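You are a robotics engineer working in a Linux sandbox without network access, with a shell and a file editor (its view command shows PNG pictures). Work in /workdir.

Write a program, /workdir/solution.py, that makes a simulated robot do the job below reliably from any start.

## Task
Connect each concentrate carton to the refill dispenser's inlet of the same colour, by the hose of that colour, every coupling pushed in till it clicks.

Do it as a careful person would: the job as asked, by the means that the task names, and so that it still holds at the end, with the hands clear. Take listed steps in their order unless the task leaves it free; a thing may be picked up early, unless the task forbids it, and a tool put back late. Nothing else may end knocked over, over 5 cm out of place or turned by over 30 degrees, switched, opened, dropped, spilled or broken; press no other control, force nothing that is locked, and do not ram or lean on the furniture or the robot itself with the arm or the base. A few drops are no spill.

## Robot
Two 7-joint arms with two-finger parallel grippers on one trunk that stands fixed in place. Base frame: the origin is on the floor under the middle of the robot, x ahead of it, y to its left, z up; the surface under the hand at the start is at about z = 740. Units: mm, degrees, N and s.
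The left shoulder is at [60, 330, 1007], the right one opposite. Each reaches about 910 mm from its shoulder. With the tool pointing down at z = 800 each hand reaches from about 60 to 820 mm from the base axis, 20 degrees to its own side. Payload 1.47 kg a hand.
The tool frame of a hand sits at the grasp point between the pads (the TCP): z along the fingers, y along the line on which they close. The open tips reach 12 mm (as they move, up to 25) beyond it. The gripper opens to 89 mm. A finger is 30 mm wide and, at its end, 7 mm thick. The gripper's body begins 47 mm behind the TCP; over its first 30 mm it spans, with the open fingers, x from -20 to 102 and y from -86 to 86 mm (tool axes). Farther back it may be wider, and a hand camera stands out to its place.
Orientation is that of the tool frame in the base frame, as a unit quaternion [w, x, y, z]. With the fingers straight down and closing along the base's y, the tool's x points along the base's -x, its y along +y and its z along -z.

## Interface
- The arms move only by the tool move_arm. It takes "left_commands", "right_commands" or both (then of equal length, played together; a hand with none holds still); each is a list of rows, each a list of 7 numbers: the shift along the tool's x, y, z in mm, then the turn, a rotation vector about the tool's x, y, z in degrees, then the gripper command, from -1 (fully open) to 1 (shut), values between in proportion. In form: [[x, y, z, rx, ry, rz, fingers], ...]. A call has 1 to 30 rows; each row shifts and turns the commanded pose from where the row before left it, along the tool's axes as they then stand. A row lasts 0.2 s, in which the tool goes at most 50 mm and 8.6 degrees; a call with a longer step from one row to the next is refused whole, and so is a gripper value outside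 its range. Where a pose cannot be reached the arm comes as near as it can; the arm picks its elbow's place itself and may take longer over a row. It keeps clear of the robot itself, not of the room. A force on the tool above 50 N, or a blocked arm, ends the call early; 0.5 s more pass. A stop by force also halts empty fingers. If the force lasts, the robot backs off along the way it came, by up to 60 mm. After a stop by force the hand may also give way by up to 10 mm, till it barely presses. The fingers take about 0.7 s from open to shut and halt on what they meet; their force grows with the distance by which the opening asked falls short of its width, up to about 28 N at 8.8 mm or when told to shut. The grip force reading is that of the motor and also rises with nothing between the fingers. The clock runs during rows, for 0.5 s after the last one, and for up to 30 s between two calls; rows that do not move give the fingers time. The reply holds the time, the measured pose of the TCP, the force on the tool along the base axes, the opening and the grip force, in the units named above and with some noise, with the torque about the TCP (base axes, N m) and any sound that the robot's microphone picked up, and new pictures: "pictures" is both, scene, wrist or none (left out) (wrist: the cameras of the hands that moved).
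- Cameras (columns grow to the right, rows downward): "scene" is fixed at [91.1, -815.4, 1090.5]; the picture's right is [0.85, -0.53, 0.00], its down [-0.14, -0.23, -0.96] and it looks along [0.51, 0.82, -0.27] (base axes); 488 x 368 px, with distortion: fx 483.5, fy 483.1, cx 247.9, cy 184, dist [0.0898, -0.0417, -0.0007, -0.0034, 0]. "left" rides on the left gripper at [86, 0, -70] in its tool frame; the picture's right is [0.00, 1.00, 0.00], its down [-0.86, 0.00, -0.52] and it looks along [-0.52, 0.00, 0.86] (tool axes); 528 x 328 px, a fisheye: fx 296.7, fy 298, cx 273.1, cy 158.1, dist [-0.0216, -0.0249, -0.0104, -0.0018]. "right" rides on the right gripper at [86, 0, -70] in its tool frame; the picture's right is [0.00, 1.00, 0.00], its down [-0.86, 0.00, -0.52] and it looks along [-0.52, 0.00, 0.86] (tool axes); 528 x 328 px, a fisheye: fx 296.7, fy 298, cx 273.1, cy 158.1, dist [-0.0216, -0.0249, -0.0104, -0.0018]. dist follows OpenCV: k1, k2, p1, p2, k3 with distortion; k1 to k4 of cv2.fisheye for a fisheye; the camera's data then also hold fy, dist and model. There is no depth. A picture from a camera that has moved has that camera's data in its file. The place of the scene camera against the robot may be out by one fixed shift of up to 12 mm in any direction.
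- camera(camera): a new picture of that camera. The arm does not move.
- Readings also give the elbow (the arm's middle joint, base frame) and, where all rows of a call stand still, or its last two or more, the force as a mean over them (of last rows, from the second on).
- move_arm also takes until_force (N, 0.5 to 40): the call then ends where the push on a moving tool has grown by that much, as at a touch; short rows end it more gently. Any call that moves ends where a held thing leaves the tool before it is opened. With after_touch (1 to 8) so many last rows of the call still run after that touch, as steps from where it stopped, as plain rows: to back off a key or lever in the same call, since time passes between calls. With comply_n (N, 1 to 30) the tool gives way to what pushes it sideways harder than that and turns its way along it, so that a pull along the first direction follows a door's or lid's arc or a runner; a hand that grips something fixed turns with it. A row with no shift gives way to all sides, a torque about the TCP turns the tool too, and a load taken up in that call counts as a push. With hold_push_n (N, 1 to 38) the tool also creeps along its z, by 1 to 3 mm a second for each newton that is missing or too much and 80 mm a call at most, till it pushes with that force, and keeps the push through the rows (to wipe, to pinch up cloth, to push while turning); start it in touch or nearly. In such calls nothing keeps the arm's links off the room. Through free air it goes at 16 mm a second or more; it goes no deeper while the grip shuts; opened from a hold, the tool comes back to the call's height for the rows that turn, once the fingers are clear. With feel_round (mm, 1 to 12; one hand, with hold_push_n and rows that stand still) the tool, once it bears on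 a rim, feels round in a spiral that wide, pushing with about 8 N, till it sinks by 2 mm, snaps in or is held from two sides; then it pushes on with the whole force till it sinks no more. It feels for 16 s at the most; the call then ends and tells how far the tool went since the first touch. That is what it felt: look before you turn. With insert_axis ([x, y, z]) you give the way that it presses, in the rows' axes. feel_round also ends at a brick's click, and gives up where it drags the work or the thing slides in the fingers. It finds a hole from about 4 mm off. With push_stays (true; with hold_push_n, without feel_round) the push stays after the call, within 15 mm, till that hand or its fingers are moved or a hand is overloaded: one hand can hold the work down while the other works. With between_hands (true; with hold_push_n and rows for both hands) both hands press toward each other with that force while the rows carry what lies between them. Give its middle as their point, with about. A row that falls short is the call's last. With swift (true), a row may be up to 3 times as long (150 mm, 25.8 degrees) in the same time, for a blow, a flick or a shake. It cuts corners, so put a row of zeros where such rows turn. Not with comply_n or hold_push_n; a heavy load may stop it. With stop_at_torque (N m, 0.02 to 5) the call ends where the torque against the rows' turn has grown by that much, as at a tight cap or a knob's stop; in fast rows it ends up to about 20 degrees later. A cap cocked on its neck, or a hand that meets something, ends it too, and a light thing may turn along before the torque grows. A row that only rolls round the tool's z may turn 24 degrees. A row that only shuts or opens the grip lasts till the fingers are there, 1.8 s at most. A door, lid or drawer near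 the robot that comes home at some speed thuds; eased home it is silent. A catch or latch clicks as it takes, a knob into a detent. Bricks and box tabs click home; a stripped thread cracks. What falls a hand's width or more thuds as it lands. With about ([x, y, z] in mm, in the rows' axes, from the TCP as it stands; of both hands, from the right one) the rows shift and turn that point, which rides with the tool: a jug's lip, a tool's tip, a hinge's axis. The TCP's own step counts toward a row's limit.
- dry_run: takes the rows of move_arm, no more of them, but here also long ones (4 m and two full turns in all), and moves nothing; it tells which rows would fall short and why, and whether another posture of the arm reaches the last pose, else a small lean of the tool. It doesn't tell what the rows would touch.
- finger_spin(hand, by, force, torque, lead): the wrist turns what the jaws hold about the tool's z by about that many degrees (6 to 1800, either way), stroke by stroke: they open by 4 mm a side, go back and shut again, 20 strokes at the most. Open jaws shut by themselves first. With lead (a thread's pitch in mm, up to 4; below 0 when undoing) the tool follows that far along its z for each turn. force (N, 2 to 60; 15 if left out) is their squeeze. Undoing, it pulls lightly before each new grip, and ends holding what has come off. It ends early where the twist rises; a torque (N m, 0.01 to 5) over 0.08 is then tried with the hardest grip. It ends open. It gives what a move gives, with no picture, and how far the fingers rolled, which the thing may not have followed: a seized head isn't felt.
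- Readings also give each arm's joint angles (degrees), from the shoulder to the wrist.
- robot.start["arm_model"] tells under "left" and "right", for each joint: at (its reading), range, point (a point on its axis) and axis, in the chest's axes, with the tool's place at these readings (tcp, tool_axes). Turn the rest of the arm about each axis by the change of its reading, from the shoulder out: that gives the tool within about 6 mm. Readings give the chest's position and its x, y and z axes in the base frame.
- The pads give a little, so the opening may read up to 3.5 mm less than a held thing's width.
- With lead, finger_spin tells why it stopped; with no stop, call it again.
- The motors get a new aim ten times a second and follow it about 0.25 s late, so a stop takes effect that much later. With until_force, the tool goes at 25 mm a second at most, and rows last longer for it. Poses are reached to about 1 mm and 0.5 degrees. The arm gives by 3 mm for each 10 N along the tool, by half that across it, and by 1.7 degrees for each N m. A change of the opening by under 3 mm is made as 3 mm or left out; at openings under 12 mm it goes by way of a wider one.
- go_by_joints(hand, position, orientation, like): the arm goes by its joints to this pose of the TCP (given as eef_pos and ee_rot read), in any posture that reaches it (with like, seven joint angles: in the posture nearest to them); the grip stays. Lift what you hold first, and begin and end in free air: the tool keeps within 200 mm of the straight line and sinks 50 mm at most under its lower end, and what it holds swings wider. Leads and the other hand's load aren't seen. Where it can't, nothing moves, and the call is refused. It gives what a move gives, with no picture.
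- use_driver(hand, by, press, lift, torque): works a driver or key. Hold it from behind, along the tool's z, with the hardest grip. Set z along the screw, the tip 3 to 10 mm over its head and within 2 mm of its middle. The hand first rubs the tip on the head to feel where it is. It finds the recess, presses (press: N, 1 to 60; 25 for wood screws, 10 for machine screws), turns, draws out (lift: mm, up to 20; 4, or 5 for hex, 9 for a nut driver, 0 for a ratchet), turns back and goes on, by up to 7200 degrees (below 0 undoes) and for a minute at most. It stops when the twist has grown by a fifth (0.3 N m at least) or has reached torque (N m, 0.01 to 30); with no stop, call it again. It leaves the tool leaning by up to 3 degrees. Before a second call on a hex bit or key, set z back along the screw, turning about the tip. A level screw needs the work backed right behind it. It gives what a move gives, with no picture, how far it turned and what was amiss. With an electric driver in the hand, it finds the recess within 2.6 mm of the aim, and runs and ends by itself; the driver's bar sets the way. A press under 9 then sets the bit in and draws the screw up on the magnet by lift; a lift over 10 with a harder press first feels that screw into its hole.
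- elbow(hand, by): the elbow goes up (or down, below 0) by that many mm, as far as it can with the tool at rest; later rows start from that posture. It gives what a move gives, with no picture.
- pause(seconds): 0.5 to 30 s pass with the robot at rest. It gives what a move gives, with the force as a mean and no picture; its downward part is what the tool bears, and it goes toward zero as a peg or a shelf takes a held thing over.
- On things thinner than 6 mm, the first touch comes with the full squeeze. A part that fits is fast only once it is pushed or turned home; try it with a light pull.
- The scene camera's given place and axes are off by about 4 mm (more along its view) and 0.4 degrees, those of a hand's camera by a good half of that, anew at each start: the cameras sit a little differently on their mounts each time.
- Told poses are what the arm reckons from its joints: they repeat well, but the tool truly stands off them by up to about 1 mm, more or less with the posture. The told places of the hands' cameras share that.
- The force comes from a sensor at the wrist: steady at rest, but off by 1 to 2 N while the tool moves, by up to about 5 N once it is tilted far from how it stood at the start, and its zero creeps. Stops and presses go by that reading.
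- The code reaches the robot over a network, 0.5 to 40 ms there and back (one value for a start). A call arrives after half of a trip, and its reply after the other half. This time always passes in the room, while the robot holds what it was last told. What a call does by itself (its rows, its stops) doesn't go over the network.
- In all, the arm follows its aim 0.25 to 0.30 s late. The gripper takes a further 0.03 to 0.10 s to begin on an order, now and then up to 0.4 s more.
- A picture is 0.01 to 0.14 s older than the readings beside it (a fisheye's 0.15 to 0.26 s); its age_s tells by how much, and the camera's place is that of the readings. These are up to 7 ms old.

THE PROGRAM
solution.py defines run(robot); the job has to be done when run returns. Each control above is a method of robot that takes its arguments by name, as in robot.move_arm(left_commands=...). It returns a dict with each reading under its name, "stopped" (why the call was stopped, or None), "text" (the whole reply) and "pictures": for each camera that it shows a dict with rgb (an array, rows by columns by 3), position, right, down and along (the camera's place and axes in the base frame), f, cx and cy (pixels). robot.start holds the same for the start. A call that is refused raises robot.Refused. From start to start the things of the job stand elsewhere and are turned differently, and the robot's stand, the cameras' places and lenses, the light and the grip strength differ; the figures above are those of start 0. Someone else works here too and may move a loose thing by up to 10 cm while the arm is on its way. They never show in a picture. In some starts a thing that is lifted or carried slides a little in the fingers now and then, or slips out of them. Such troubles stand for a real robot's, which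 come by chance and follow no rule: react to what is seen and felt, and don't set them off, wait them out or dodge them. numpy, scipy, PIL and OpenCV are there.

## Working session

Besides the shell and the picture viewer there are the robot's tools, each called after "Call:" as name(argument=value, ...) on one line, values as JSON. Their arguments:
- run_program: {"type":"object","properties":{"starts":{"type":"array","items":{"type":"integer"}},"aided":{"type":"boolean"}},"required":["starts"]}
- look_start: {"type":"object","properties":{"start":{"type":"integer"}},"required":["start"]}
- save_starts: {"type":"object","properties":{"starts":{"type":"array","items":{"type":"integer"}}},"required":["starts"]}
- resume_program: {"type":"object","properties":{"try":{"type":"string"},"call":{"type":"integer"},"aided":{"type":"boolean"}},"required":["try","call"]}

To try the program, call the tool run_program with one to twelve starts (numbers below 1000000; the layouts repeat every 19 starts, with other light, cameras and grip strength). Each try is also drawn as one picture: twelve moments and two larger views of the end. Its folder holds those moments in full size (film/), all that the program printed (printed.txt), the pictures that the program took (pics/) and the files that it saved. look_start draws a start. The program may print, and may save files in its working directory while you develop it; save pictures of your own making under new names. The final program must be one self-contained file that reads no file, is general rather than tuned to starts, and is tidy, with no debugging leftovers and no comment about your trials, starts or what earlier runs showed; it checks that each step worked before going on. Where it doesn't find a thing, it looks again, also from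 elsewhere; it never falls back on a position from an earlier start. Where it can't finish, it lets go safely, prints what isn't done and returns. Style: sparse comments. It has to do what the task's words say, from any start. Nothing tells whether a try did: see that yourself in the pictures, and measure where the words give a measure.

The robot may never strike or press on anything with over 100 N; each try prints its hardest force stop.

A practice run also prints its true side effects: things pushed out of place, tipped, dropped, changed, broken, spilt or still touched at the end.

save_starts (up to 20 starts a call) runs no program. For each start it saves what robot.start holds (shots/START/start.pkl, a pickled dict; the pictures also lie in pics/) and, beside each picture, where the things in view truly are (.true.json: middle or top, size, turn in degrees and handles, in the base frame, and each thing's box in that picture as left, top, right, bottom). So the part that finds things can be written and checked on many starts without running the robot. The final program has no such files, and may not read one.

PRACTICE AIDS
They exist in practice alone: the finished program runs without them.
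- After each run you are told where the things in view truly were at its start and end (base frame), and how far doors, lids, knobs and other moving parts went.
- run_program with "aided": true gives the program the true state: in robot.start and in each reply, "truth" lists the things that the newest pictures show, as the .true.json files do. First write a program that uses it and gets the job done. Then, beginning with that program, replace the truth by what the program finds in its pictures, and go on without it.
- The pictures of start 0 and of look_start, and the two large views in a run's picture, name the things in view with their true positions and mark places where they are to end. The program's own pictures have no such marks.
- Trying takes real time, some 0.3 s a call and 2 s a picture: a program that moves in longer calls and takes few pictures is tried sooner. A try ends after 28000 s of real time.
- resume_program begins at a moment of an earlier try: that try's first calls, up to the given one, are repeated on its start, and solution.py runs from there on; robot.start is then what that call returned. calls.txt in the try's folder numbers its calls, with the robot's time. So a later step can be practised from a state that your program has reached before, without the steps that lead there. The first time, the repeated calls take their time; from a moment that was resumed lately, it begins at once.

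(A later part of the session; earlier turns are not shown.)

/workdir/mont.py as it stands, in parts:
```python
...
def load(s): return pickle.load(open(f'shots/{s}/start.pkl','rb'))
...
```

View /workdir/v/s0_scene.png

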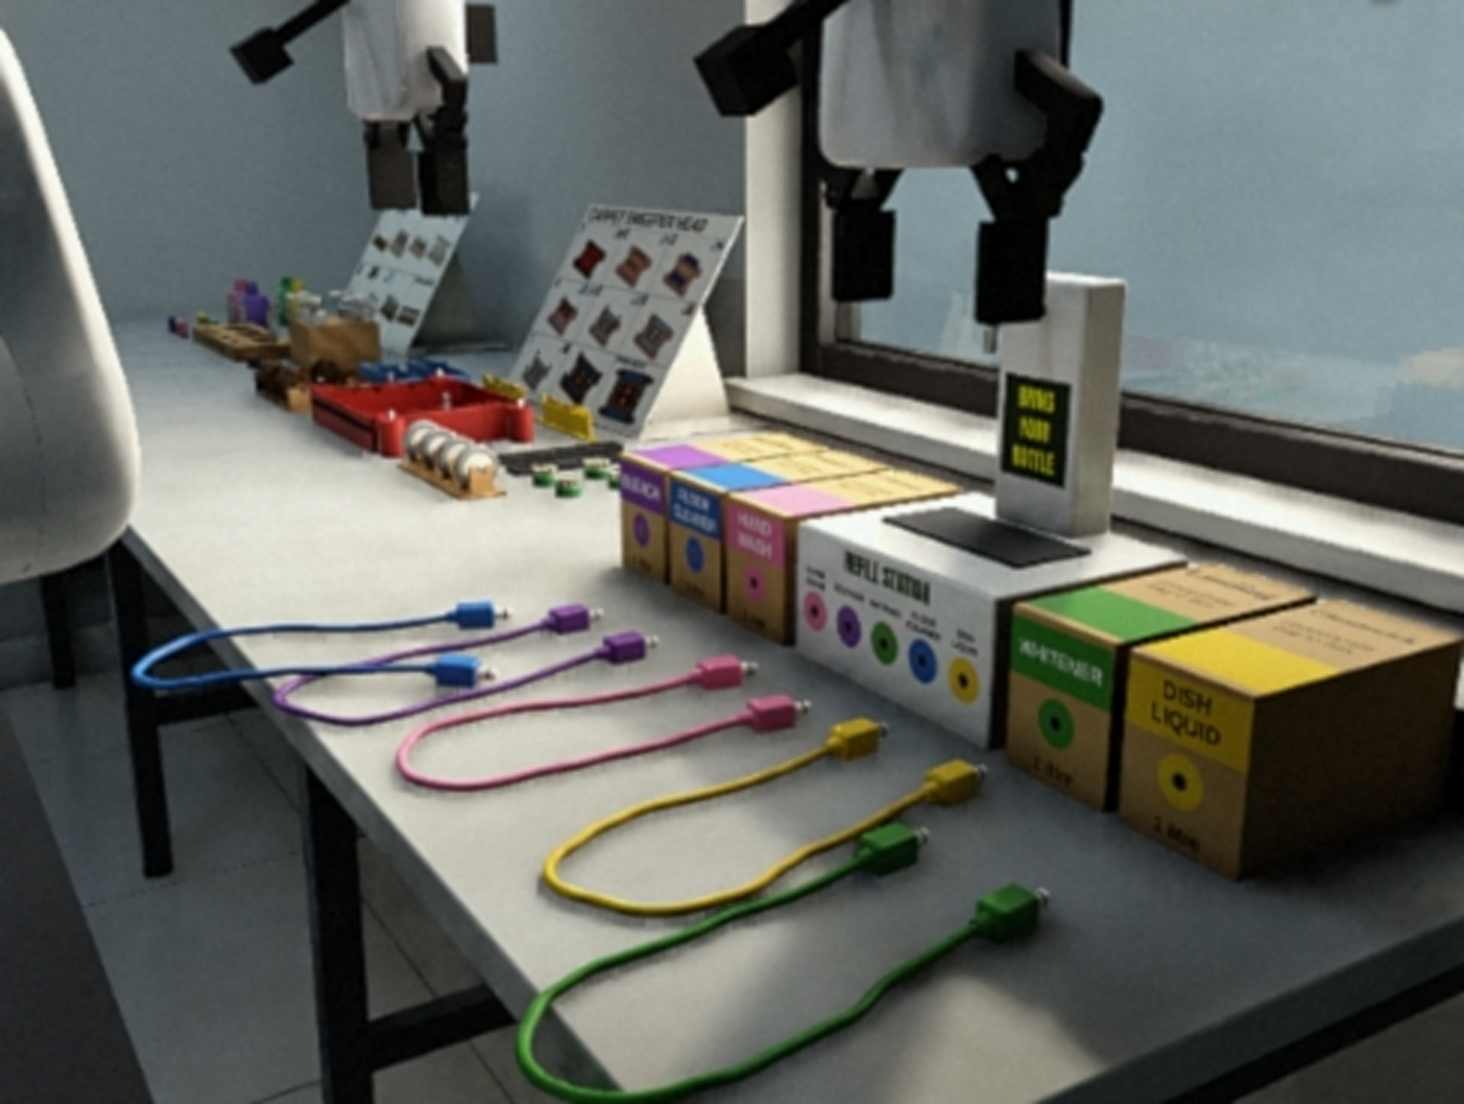

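View /workdir/v/s0_right.png

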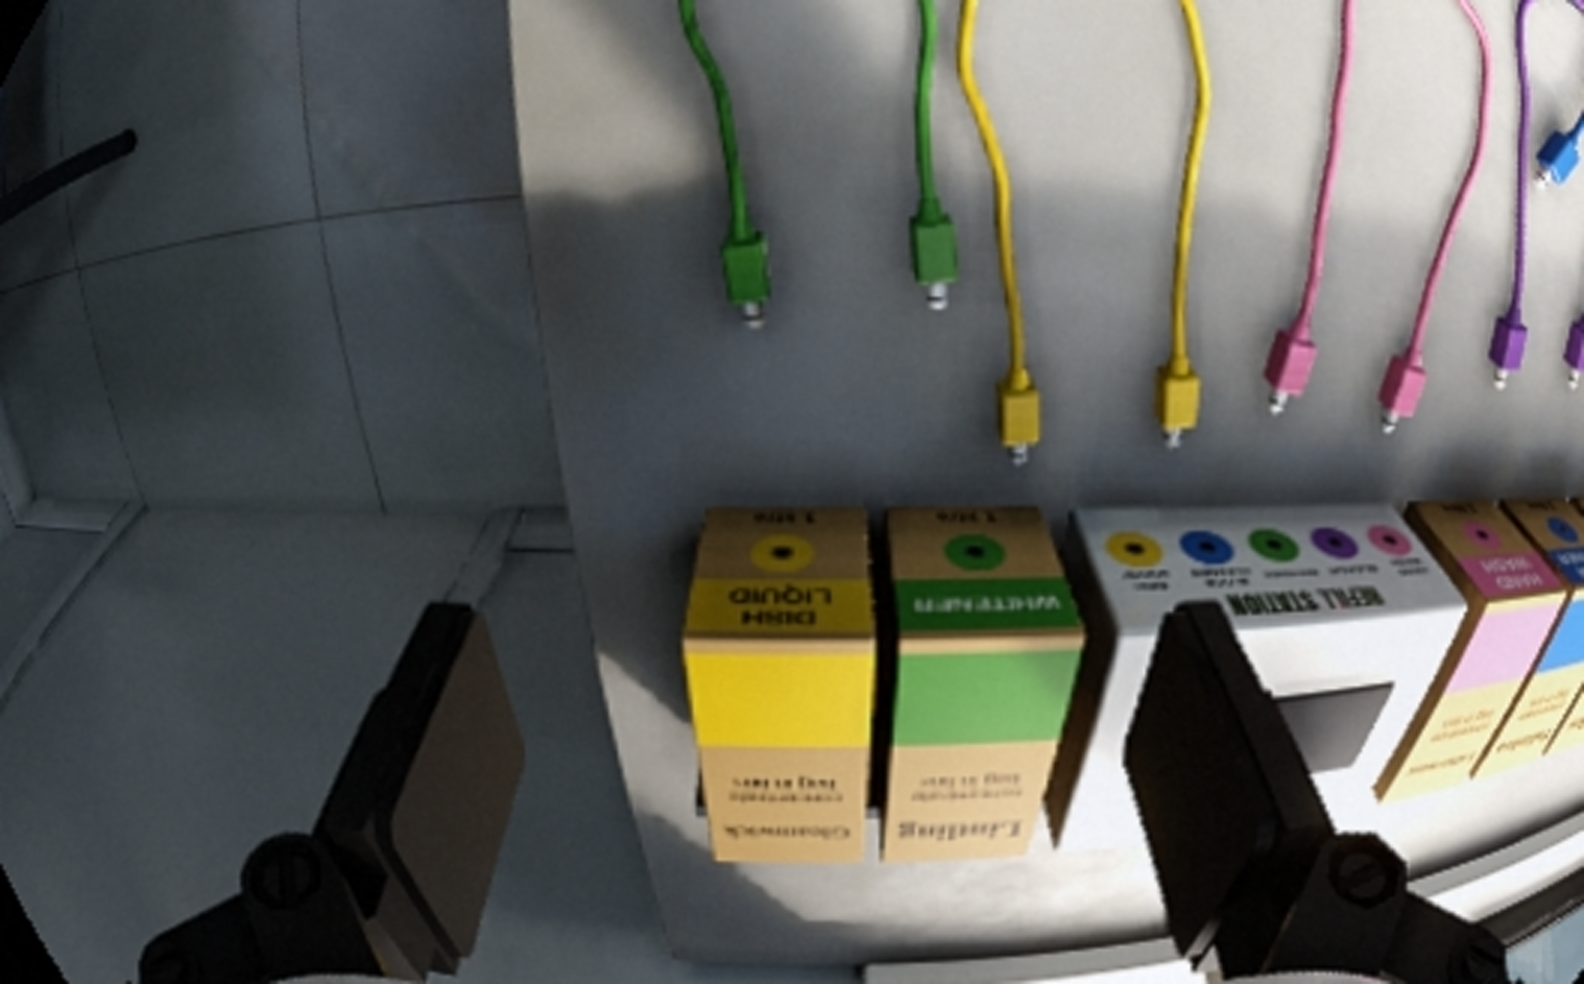

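View /workdir/v/m0.png

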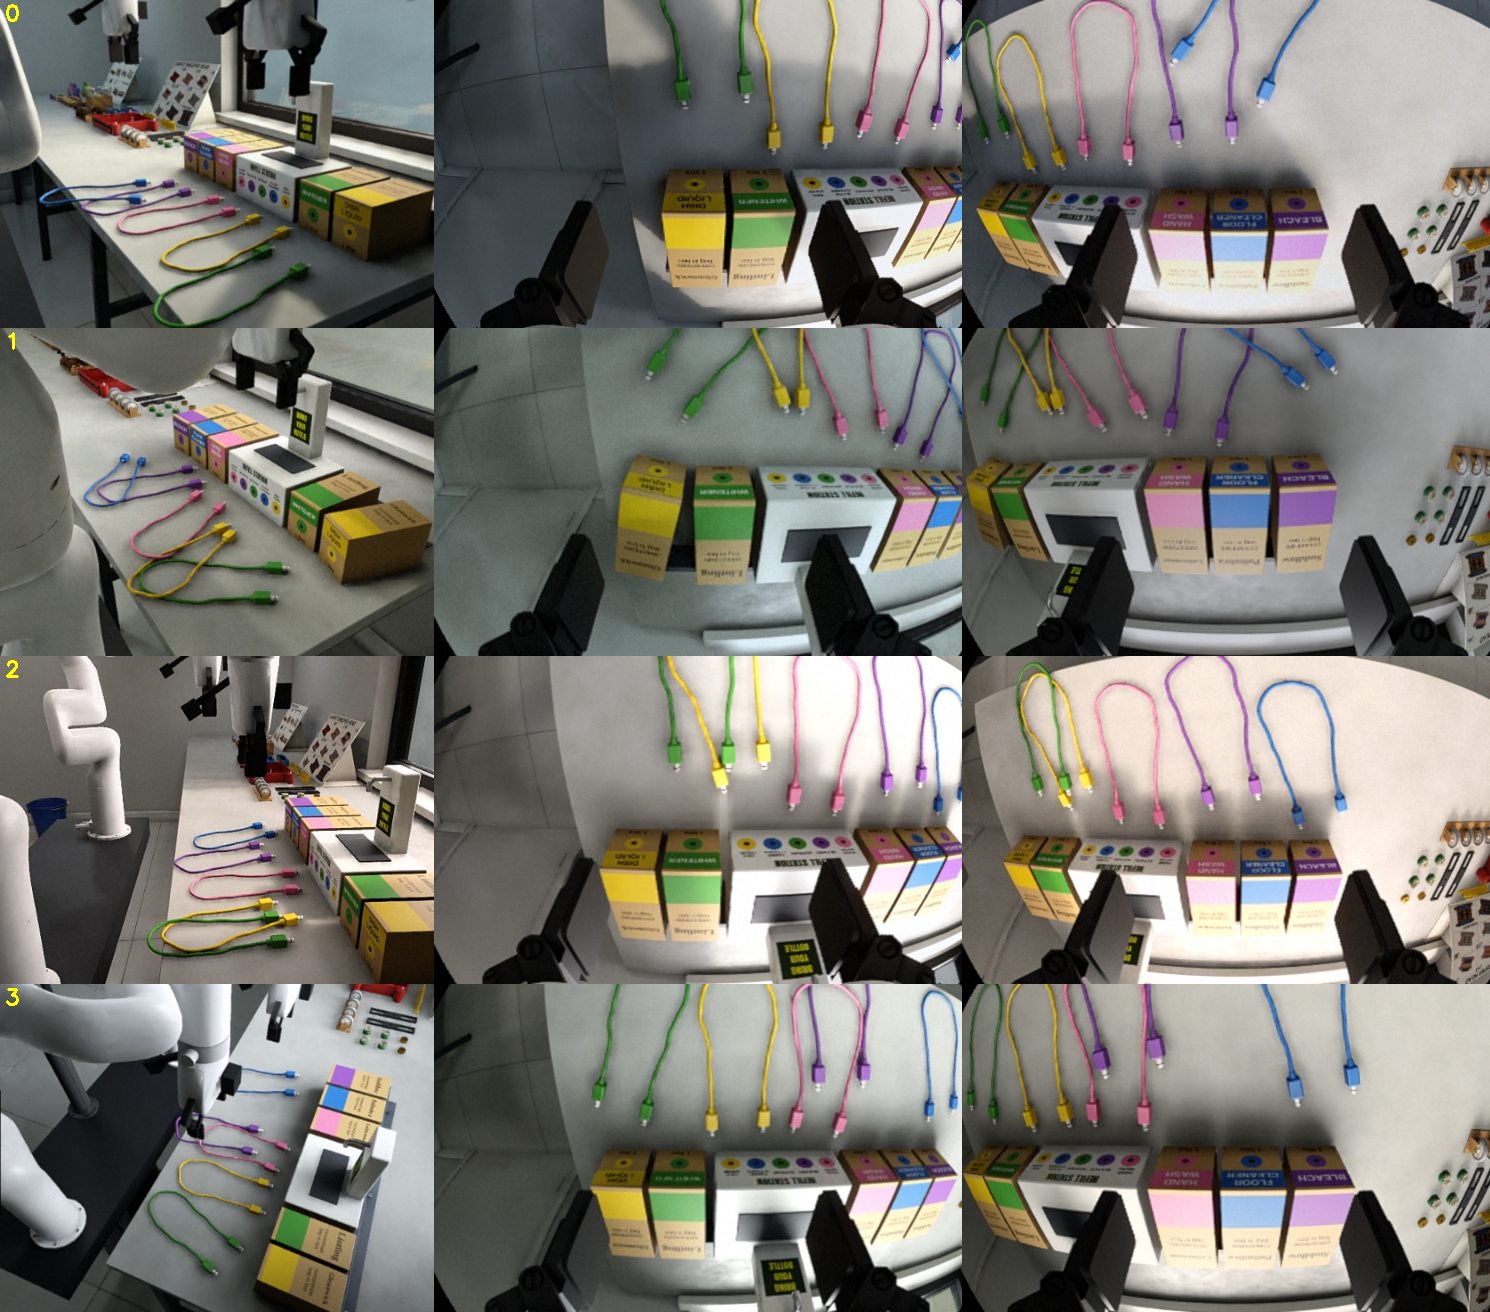

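View /workdir/v/m4.png

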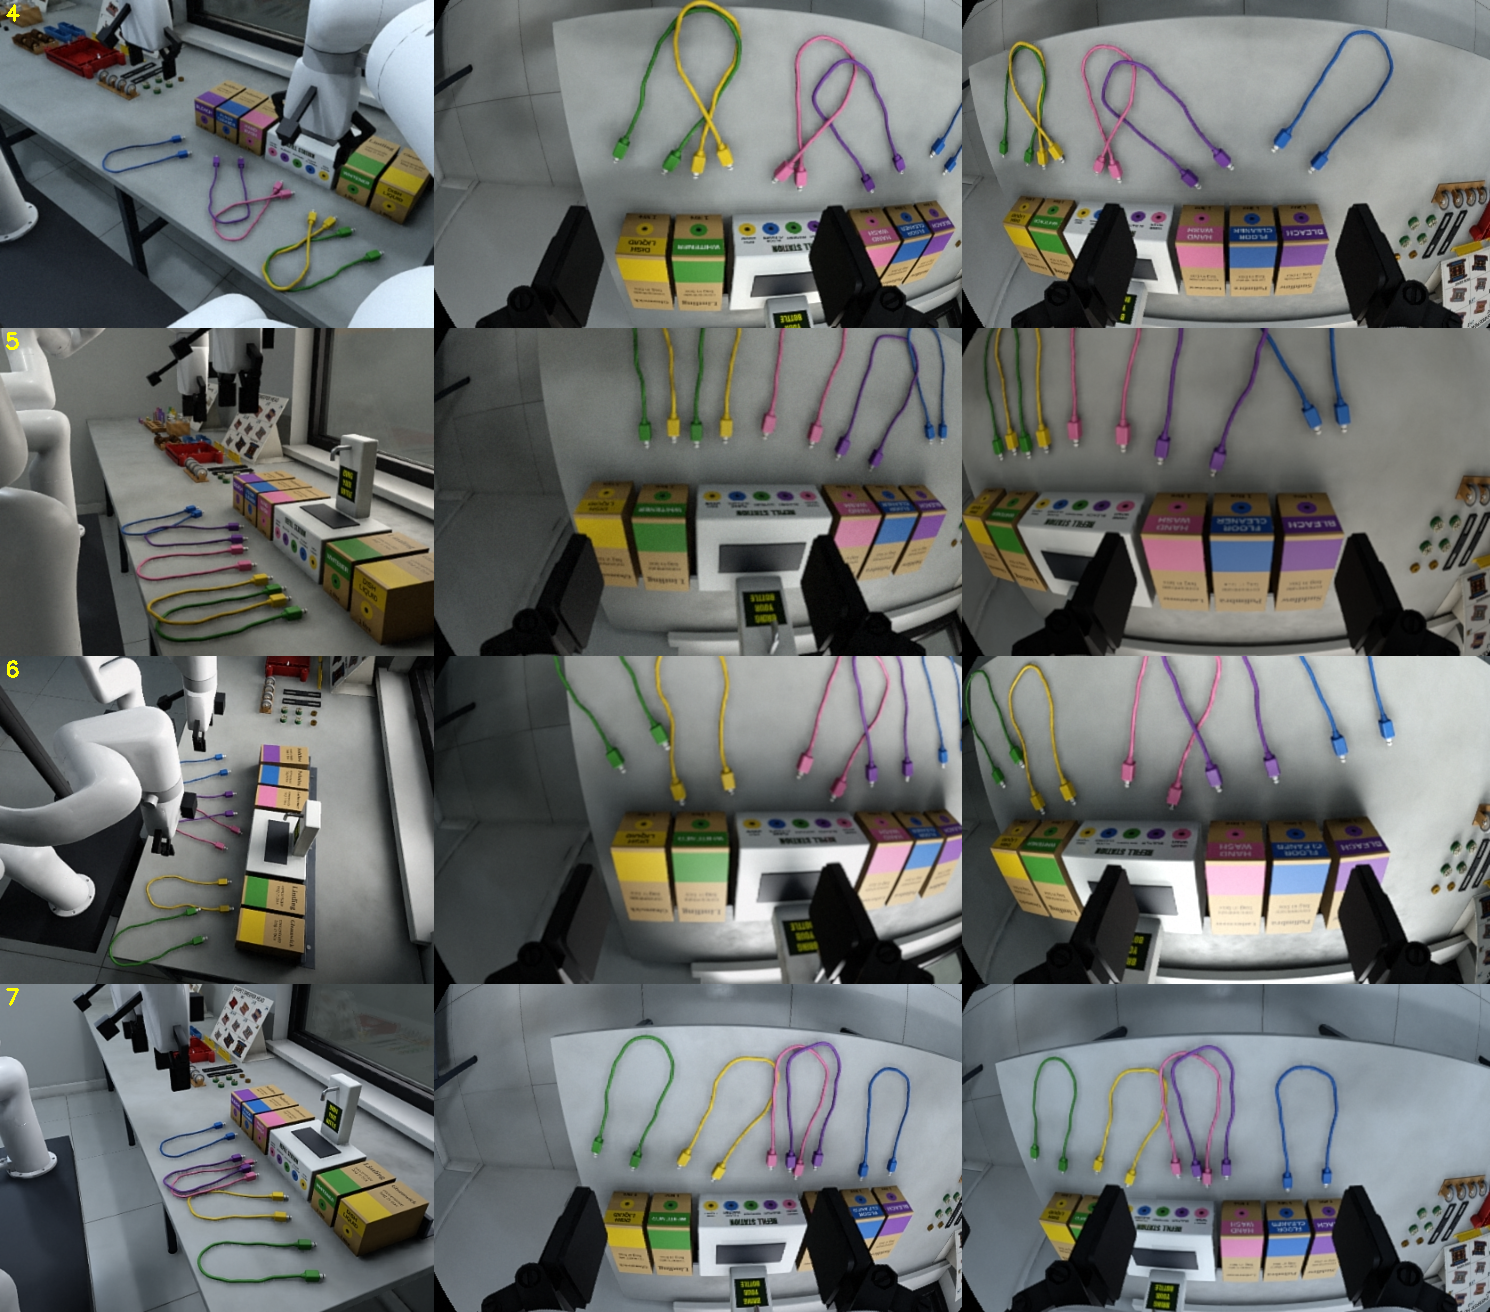

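View /workdir/v/m8.png

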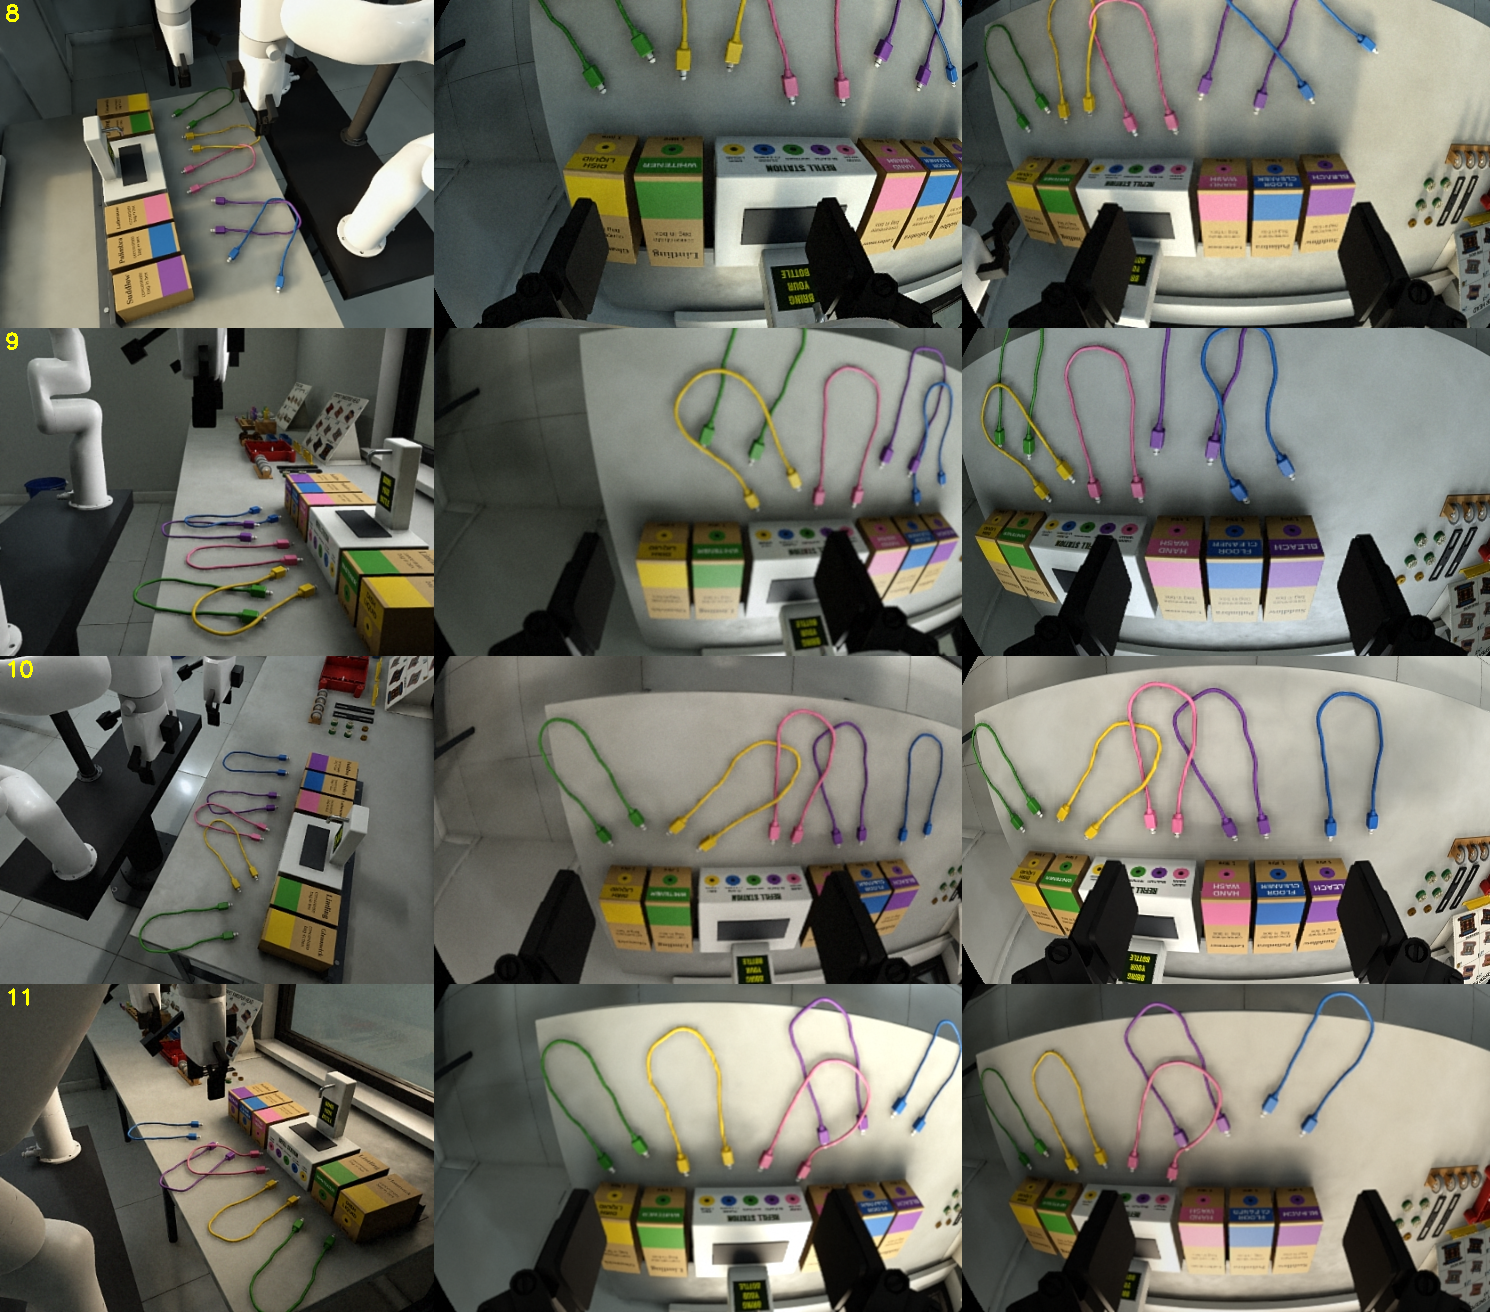

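View /workdir/v/m12.png

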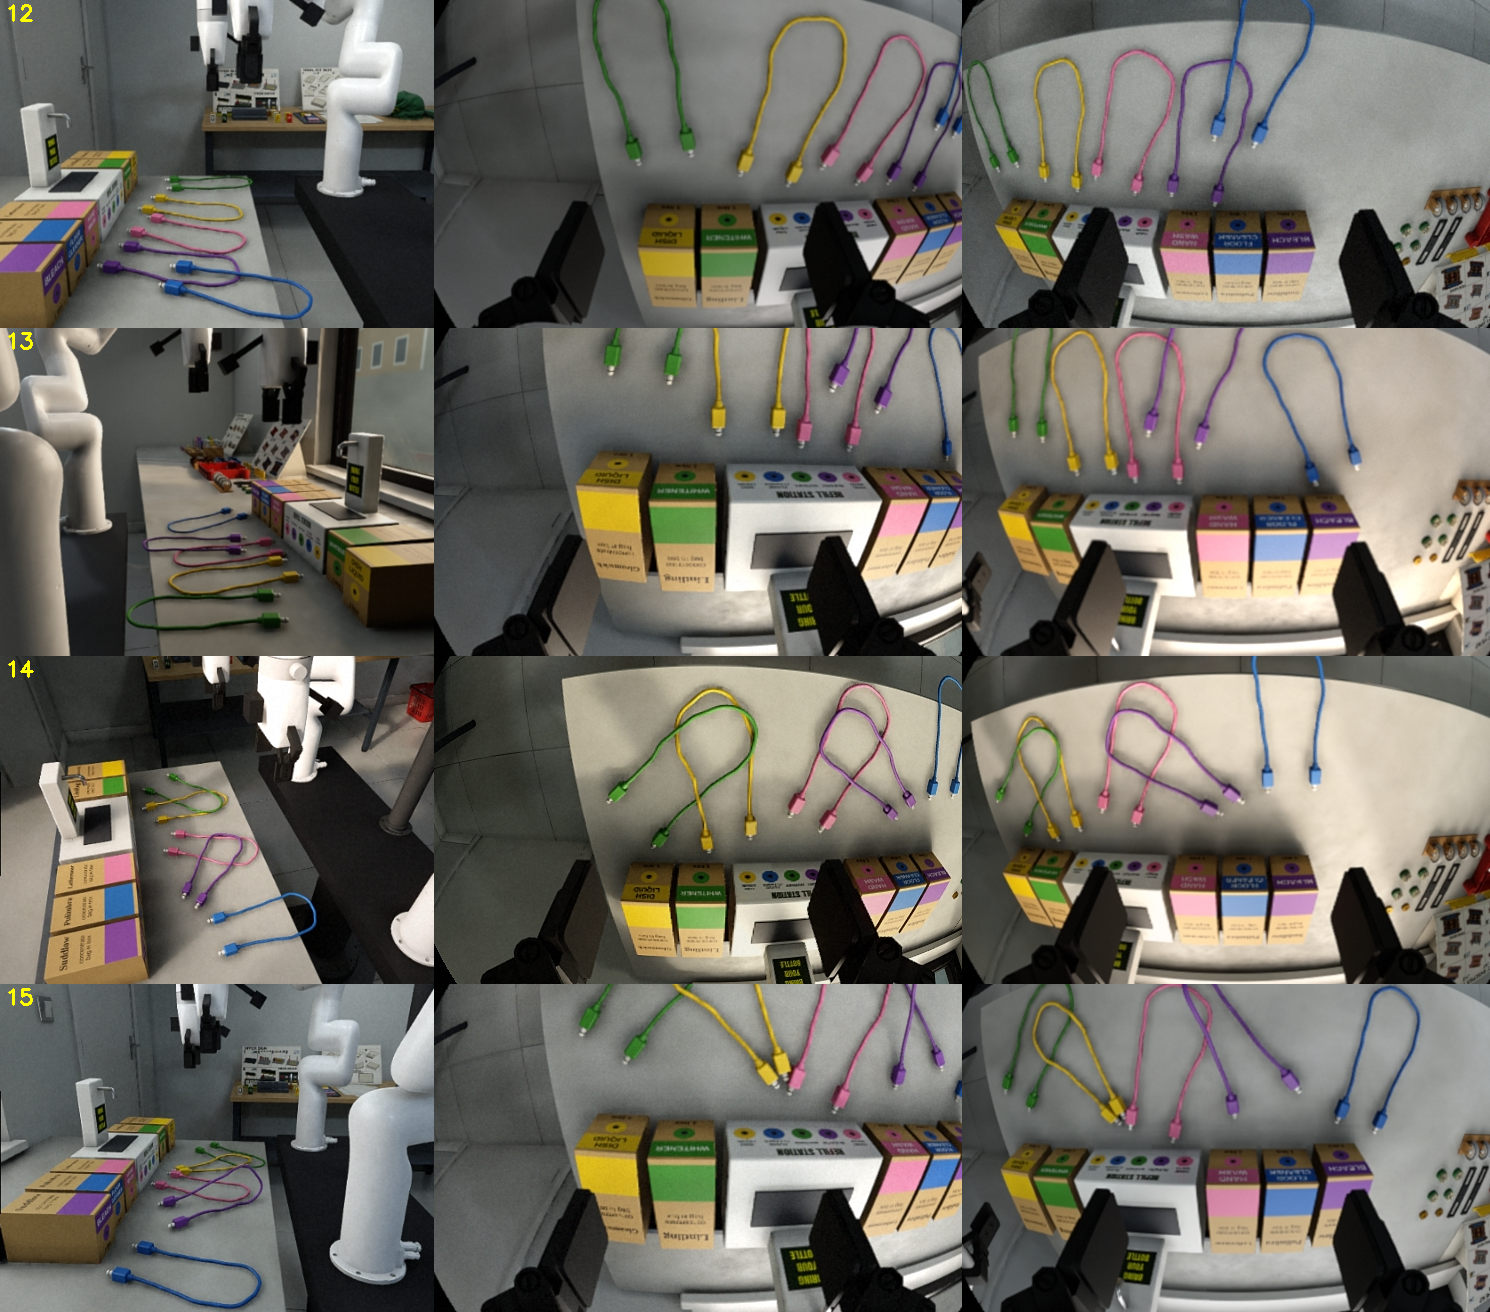

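View /workdir/v/m16.png

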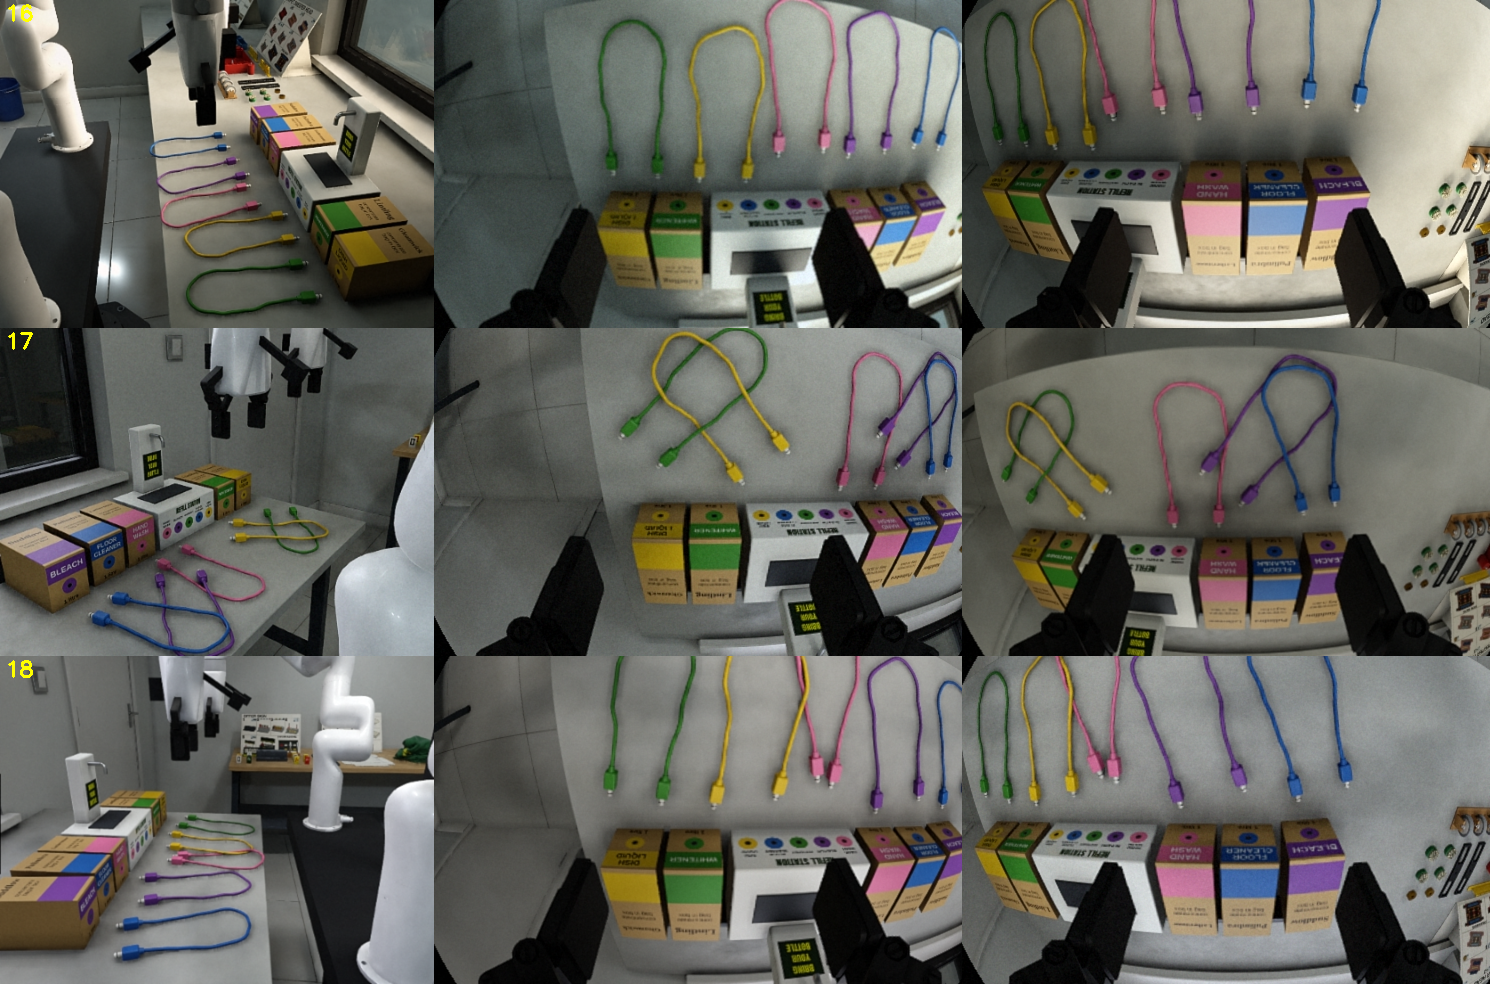

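```bash
cd /workdir; cat > tr.py <<'E'
import json,pickle,numpy as np
for s in range(19):
    d=pickle.load(open(f'shots/{s}/start.pkl','rb'))
    T={}
    for c in ('scene','left','right'):
        for t in json.load(open(f'shots/{s}/pics/000_{c}.true.json'))['things']:
            T[(t['name'],tuple(t['centre']))]=t
    print(s,'L',d['left_eef_pos'],'R',d['right_eef_pos'],'chest',d['chest position'], 'f',d['pictures']['left']['f'],d['pictures']['left']['rgb'].shape)
    print('   ','; '.join(f"{k[0].split()[0][:3]} {[int(v) for v in t['centre']]} {t['yaw']:.0f}/{t['tilt']}" for k,t in sorted(T.items()) if 'yaw' in t))
E
python3 tr.py
```

```text
0 L [440.7, 142.3, 1061.5] R [491.1, -337.6, 1040.2] chest [0.1, -0.1, 1007.0] f 296.7 (328, 528, 3)
    blu [424, 69, 750] -128/86; blu [481, 180, 749] -110/90; dis [732, -355, 790] -90/0; gre [517, -289, 749] -84/90; gre [526, -369, 749] -84/90; pin [564, -105, 749] -97/90; pin [574, -26, 749] -97/90; pur [537, 134, 749] -88/90; pur [542, 55, 749] -87/90; yel [585, -166, 749] -83/90; yel [594, -245, 749] -83/90
1 L [432.6, 240.5, 1100.5] R [422.9, -188.0, 1081.8] chest [-0.2, -0.1, 1006.8] f 296.7 (328, 528, 3)
    blu [392, 370, 749] -47/90; blu [421, 326, 750] -38/87; gre [389, -256, 749] -123/90; gre [454, -208, 749] -126/90; pin [457, 94, 749] -67/90; pin [475, 19, 749] -63/90; pur [485, 142, 749] -104/90; pur [504, 219, 749] -103/90; whi [633, -165, 790] -90/0; yel [435, -82, 750] -66/87; yel [436, -52, 750] -82/85
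2 L [364.2, 144.2, 1115.8] R [420.7, -192.8, 1059.6] chest [-0.1, 0.0, 1006.8] f 296.7 (328, 528, 3)
    blu [519, 331, 749] -71/90; blu [545, 256, 749] -71/90; gre [472, -238, 749] -87/90; gre [472, -165, 749] -88/90; pin [534, -64, 749] -89/90; pin [544, 11, 749] -89/90; pur [487, 178, 749] -76/90; pur [506, 100, 749] -76/90; whi [683, -215, 790] -90/0; yel [468, -117, 749] -81/90; yel [506, -175, 749] -73/90
3 L [404.3, 224.5, 1038.2] R [372.1, -121.8, 1081.6] chest [-0.1, 0.0, 1006.9] f 296.7 (328, 528, 3)
    blu [436, 379, 749] -75/90; blu [457, 301, 749] -75/90; flo [632, 245, 790] -90/0; gre [441, -288, 749] -109/90; gre [475, -215, 749] -106/90; pin [486, 17, 749] -96/90; pin [494, 97, 749] -96/90; pur [403, 124, 749] -83/90; pur [413, 45, 749] -83/90; yel [486, -35, 749] -88/90; yel [493, -115, 749] -89/90
4 L [373.6, 115.5, 1096.3] R [387.5, -253.0, 1058.7] chest [0.2, -0.0, 1007.0] f 296.7 (328, 528, 3)
    blu [508, 190, 749] -122/90; blu [550, 258, 749] -122/90; gre [517, -382, 749] -120/90; gre [539, -306, 749] -124/90; pin [557, -132, 750] -123/85; pin [569, -101, 749] -82/91; pur [545, 95, 749] -51/90; pur [585, 37, 749] -50/90; whi [733, -265, 790] -90/0; yel [529, -224, 749] 112/88; yel [541, -265, 750] 79/94
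5 L [397.4, 237.5, 1044.2] R [379.0, -96.7, 1104.2] chest [0.0, 0.0, 1007.0] f 296.7 (328, 528, 3)
    blu [422, 380, 749] -75/90; blu [428, 339, 749] -61/90; flo [632, 245, 790] -90/0; gre [453, -190, 749] -90/90; gre [454, -110, 749] -91/90; pin [439, 1, 749] -99/90; pin [451, 80, 749] -99/90; pur [473, 135, 749] -105/90; pur [492, 211, 749] -108/90; yel [446, -145, 749] -91/90; yel [447, -65, 749] -91/90
6 L [387.6, 57.2, 1066.3] R [386.7, -254.3, 1093.1] chest [-0.0, 0.2, 1007.0] f 296.7 (328, 528, 3)
    blu [390, 277, 749] -67/90; blu [422, 204, 749] -67/90; gre [417, -323, 749] -64/90; gre [451, -395, 749] -64/90; han [632, 55, 790] -90/0; pin [461, -104, 749] -104/90; pin [501, -36, 749] -108/90; pur [457, 108, 749] -72/90; pur [471, 25, 750] -73/87; yel [490, -222, 749] -77/90; yel [509, -300, 749] -77/90
7 L [365.0, 140.5, 1123.8] R [380.2, -94.0, 1135.7] chest [-0.1, -0.0, 1007.0] f 296.7 (328, 528, 3)
    blu [635, 324, 749] -83/90; blu [644, 245, 749] -83/90; gre [582, -305, 749] -113/90; gre [614, -231, 749] -113/90; pin [611, 30, 749] -87/89; pin [634, 88, 749] -93/90; pur [612, 125, 749] -91/90; pur [615, 69, 749] -84/90; yel [608, -137, 749] -118/90; yel [639, -72, 749] -116/90
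8 L [350.3, 174.9, 1140.1] R [447.1, -119.5, 1038.5] chest [-0.1, 0.2, 1007.1] f 296.7 (328, 528, 3)
    blu [326, 395, 750] -31/87; blu [417, 294, 750] -54/87; gre [420, -199, 749] -62/90; gre [458, -269, 749] -62/90; pin [471, 66, 749] -77/90; pin [473, -10, 749] -76/90; pur [409, 126, 749] -111/90; pur [435, 217, 749] -105/90; whi [633, -165, 790] -90/0; yel [431, -88, 750] -99/85; yel [441, -149, 749] -93/90
9 L [439.2, 145.1, 1063.8] R [408.2, -277.7, 1090.0] chest [-0.0, 0.1, 1006.9] f 296.7 (328, 528, 3)
    blu [555, 221, 749] -58/90; blu [597, 153, 749] -58/90; flo [732, 145, 790] -90/0; gre [484, -282, 749] -108/90; gre [508, -206, 749] -108/90; pin [593, -6, 749] -89/90; pin [594, -86, 749] -89/90; pur [510, 36, 749] -102/90; pur [527, 114, 749] -102/90; yel [558, -136, 749] -60/90; yel [598, -206, 749] -60/90
10 L [385.3, 70.4, 1087.4] R [338.5, -197.1, 1127.2] chest [-0.2, -0.0, 1007.1] f 296.7 (328, 528, 3)
    blu [562, 314, 749] -80/90; blu [576, 235, 749] -80/90; gre [533, -319, 749] -61/90; gre [571, -389, 749] -61/90; pin [560, -72, 749] -89/92; pin [568, -27, 749] -99/88; pur [570, 118, 749] -75/90; pur [576, 62, 749] -66/90; yel [547, -249, 749] -135/90; yel [585, -195, 749] -139/89
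11 L [352.9, 169.6, 1128.7] R [368.1, -133.2, 1110.5] chest [-0.1, -0.0, 1006.9] f 296.7 (328, 528, 3)
    blu [468, 222, 749] -118/90; blu [505, 293, 749] -118/90; gre [553, -250, 749] -63/90; gre [589, -322, 749] -63/90; pin [582, -31, 749] -108/90; pin [607, 45, 749] -108/90; pur [504, 146, 749] -69/90; pur [533, 71, 749] -69/90; yel [575, -98, 749] -78/90; yel [591, -177, 749] -78/90
12 L [366.1, 139.2, 1095.0] R [423.0, -297.5, 1040.6] chest [0.2, -0.1, 1007.0] f 296.7 (328, 528, 3)
    blu [475, 113, 750] -106/86; blu [488, 177, 749] -111/90; gre [531, -323, 749] -79/90; gre [545, -401, 749] -79/90; pin [555, -109, 749] -113/90; pin [587, -36, 749] -113/90; pur [587, 31, 749] -104/90; pur [606, 109, 749] -104/90; whi [733, -265, 790] -90/0; yel [564, -241, 749] -105/90; yel [585, -164, 749] -105/90
13 L [352.2, 170.9, 1116.5] R [442.2, -137.1, 1057.2] chest [-0.1, 0.1, 1007.1] f 296.7 (328, 528, 3)
    blu [470, 378, 749] -66/90; blu [502, 305, 749] -66/90; gre [391, -257, 749] -103/90; gre [408, -179, 749] -103/90; pin [495, -2, 749] -92/90; pin [497, 78, 749] -92/90; pur [411, 41, 749] -110/88; pur [434, 121, 749] -108/90; whi [632, -165, 790] -90/0; yel [478, -41, 749] -89/90; yel [479, -121, 749] -89/90
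14 L [371.2, 125.3, 1123.1] R [385.2, -255.1, 1078.1] chest [-0.0, -0.1, 1006.9] f 296.7 (328, 528, 3)
    blu [479, 261, 749] -86/90; blu [485, 181, 749] -86/90; gre [503, -396, 749] -139/89; gre [590, -335, 749] -129/90; pin [525, -112, 749] -111/90; pin [556, -49, 749] -114/90; pur [512, 125, 749] -43/89; pur [540, 86, 749] -32/87; yel [567, -184, 749] -85/90; yel [595, -254, 750] -82/86
15 L [359.4, 156.6, 1109.6] R [442.9, -134.4, 1048.4] chest [0.2, 0.1, 1006.9] f 296.7 (328, 528, 3)
    blu [469, 336, 749] -103/90; blu [488, 413, 749] -103/90; gre [397, -288, 749] -126/90; gre [442, -229, 749] -129/90; pin [482, -16, 749] -106/90; pin [508, 58, 749] -105/90; pur [421, 245, 751] -41/88; pur [464, 155, 752] 8/73; whi [632, -165, 790] -90/0; yel [462, -37, 749] -69/90; yel [477, -55, 749] -49/90
16 L [486.7, 84.7, 1071.2] R [410.1, -214.0, 1095.4] chest [-0.0, 0.0, 1007.0] f 296.7 (328, 528, 3)
    blu [529, 190, 749] -92/90; blu [531, 270, 749] -92/90; gre [584, -378, 749] -94/90; gre [590, -298, 749] -94/90; han [732, 55, 790] -90/0; pin [540, -20, 749] -84/90; pin [548, -100, 749] -84/90; pur [541, 111, 749] -83/90; pur [550, 32, 749] -83/90; yel [597, -228, 749] -91/90; yel [599, -148, 749] -91/90
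17 L [371.8, 124.6, 1089.8] R [436.4, -228.5, 1108.8] chest [-0.0, 0.0, 1007.0] f 296.7 (328, 528, 3)
    blu [549, 296, 749] -79/90; blu [568, 239, 750] -71/87; gre [505, -348, 749] -137/90; gre [558, -290, 750] -137/86; pin [592, 97, 749] -93/90; pin [595, 16, 749] -91/90; pur [492, 85, 750] -126/87; pur [552, 148, 749] -126/90; whi [733, -215, 790] -90/0; yel [530, -110, 750] -48/87; yel [586, -180, 749] -55/91
18 L [428.6, 175.2, 1069.3] R [419.6, -195.1, 1062.4] chest [-0.0, 0.2, 1007.0] f 296.7 (328, 528, 3)
    blu [505, 340, 749] -72/90; blu [530, 264, 749] -72/90; flo [682, 195, 790] -90/0; gre [511, -338, 749] -102/90; gre [528, -260, 749] -102/90; pin [487, -37, 749] -76/90; pin [497, -6, 749] -93/90; pur [515, 181, 749] -71/90; pur [541, 88, 749] -78/90; yel [519, -91, 749] -98/88; yel [534, -182, 749] -100/90
```

```bash
cd /workdir; mkdir -p ex; cat > ex/base.py <<'E'
import numpy as np, cv2, pickle, time
from scipy.spatial.transform import Rotation as Rot, Slerp
def q2R(q): return Rot.from_quat([q[1],q[2],q[3],q[0]]).as_matrix()
def toolR(yaw=0,tilt=0,roll=0):
    base=np.diag([-1.,1,-1])
    return (Rot.from_euler('z',yaw,degrees=True)*Rot.from_euler('x',roll,degrees=True)*Rot.from_euler('y',-tilt,degrees=True)).as_matrix()@base
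class Bot:
    def __init__(s,robot):
        s.r=robot; s.last=robot.start; s.grip={'left':-1,'right':-1}; s.log=[]
    def pose(s,h): return np.array(s.last[h+'_eef_pos'],float), q2R(s.last[h+'_ee_rot'])
    def rows(s,h,way,step=45,ang=8,grip=None):
        p,R=s.pose(h); out=[]
        if grip is not None: s.grip[h]=grip
        for q,Q in way:
            q=np.array(q,float); Q=R if Q is None else Q
            rv=Rot.from_matrix(R.T@Q).as_rotvec()
            n=max(1,int(np.ceil(max(np.linalg.norm(q-p)/step,np.degrees(np.linalg.norm(rv))/ang))))
            d=(q-p)/n
            for i in range(n):
                out.append([*map(float,R.T@d),*map(float,np.degrees(rv/n)),float(s.grip[h])])
                R=R@Rot.from_rotvec(rv/n).as_matrix()
            p=q
        return out
    def call(s,name,tag='',**kw):
        r=getattr(s.r,name)(**kw)
        if 'left_eef_pos' in r: s.last=r
        s.log.append((tag,name,kw,r)); return r
    def go(s,h,way,step=45,ang=8,grip=None,still=0,tag='',**kw):
        rows=s.rows(h,way,step,ang,grip)+[[0,0,0,0,0,0,float(s.grip[h])]]*still
        while rows:
            r=s.call('move_arm',tag,**{h+'_commands':rows[:30]},**kw); rows=rows[30:]
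            if r['stopped']: break
        p,R=s.pose(h)
        print(tag,h,'t',r['time'],'p',p,'want',np.round(way[-1][0],1) if way else None,'F',r[h+'_ft_force'],'w',r[h+'_width'],'g',r[h+'_grasp_force'],'stop',r['stopped'],{k:v for k,v in r.items() if k not in s.r.start and k!='truth'})
        return r
    def snap(s,c,tag=''):
        return s.call('camera',tag,camera=c)
    def save(s): pickle.dump(s.log,open('log.pkl','wb'))
def gcmd(w): return float(np.clip(1-2*w/89,-1,1))
E
cat > ex/e1.py <<'E'
def run(robot):
    b=Bot(robot)
    try:
        print(robot.start['truth'])
        b.go('right',[([520,-245,900],toolR(0,0))],still=2,tag='a'); r=b.snap('right','v1'); print(r.keys()); print(r['text'])
        b.go('right',[([580,-245,830],toolR(0,0))],still=2,tag='b',grip=gcmd(40)); b.snap('right','v2')
        b.go('right',[([585,-245,790],toolR(7,12))],still=2,tag='c'); b.snap('right','v3')
        b.go('right',[([585,-245,830],toolR(0,12)),([600,-105,830],toolR(0,12))],still=2,tag='d',grip=-1); b.snap('right','v4')
        b.go('right',[([600,-105,795],toolR(0,15))],still=2,tag='e'); b.snap('right','v5')
        b.go('right',[([585,-166,820],toolR(0,0))],still=4,tag='f',grip=gcmd(18)); b.snap('right','v6')
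        b.go('left',[([450,100,900],toolR(0,0)),([540,40,850],toolR(-70,15))],still=2,tag='g'); b.snap('left','v7'); b.snap('scene','v8')
        b.go('left',[([540,134,850],toolR(-90,0)),([537,110,800],toolR(-90,0))],still=2,tag='h'); b.snap('left','v9')
        r=b.go('right',[([585,-166,830],toolR(0,0))],still=2,tag='i',pictures='wrist'); print(r['text'])
    finally:
        b.save()
E
cat ex/base.py ex/e1.py > solution.py
```

```text
(no output)
```

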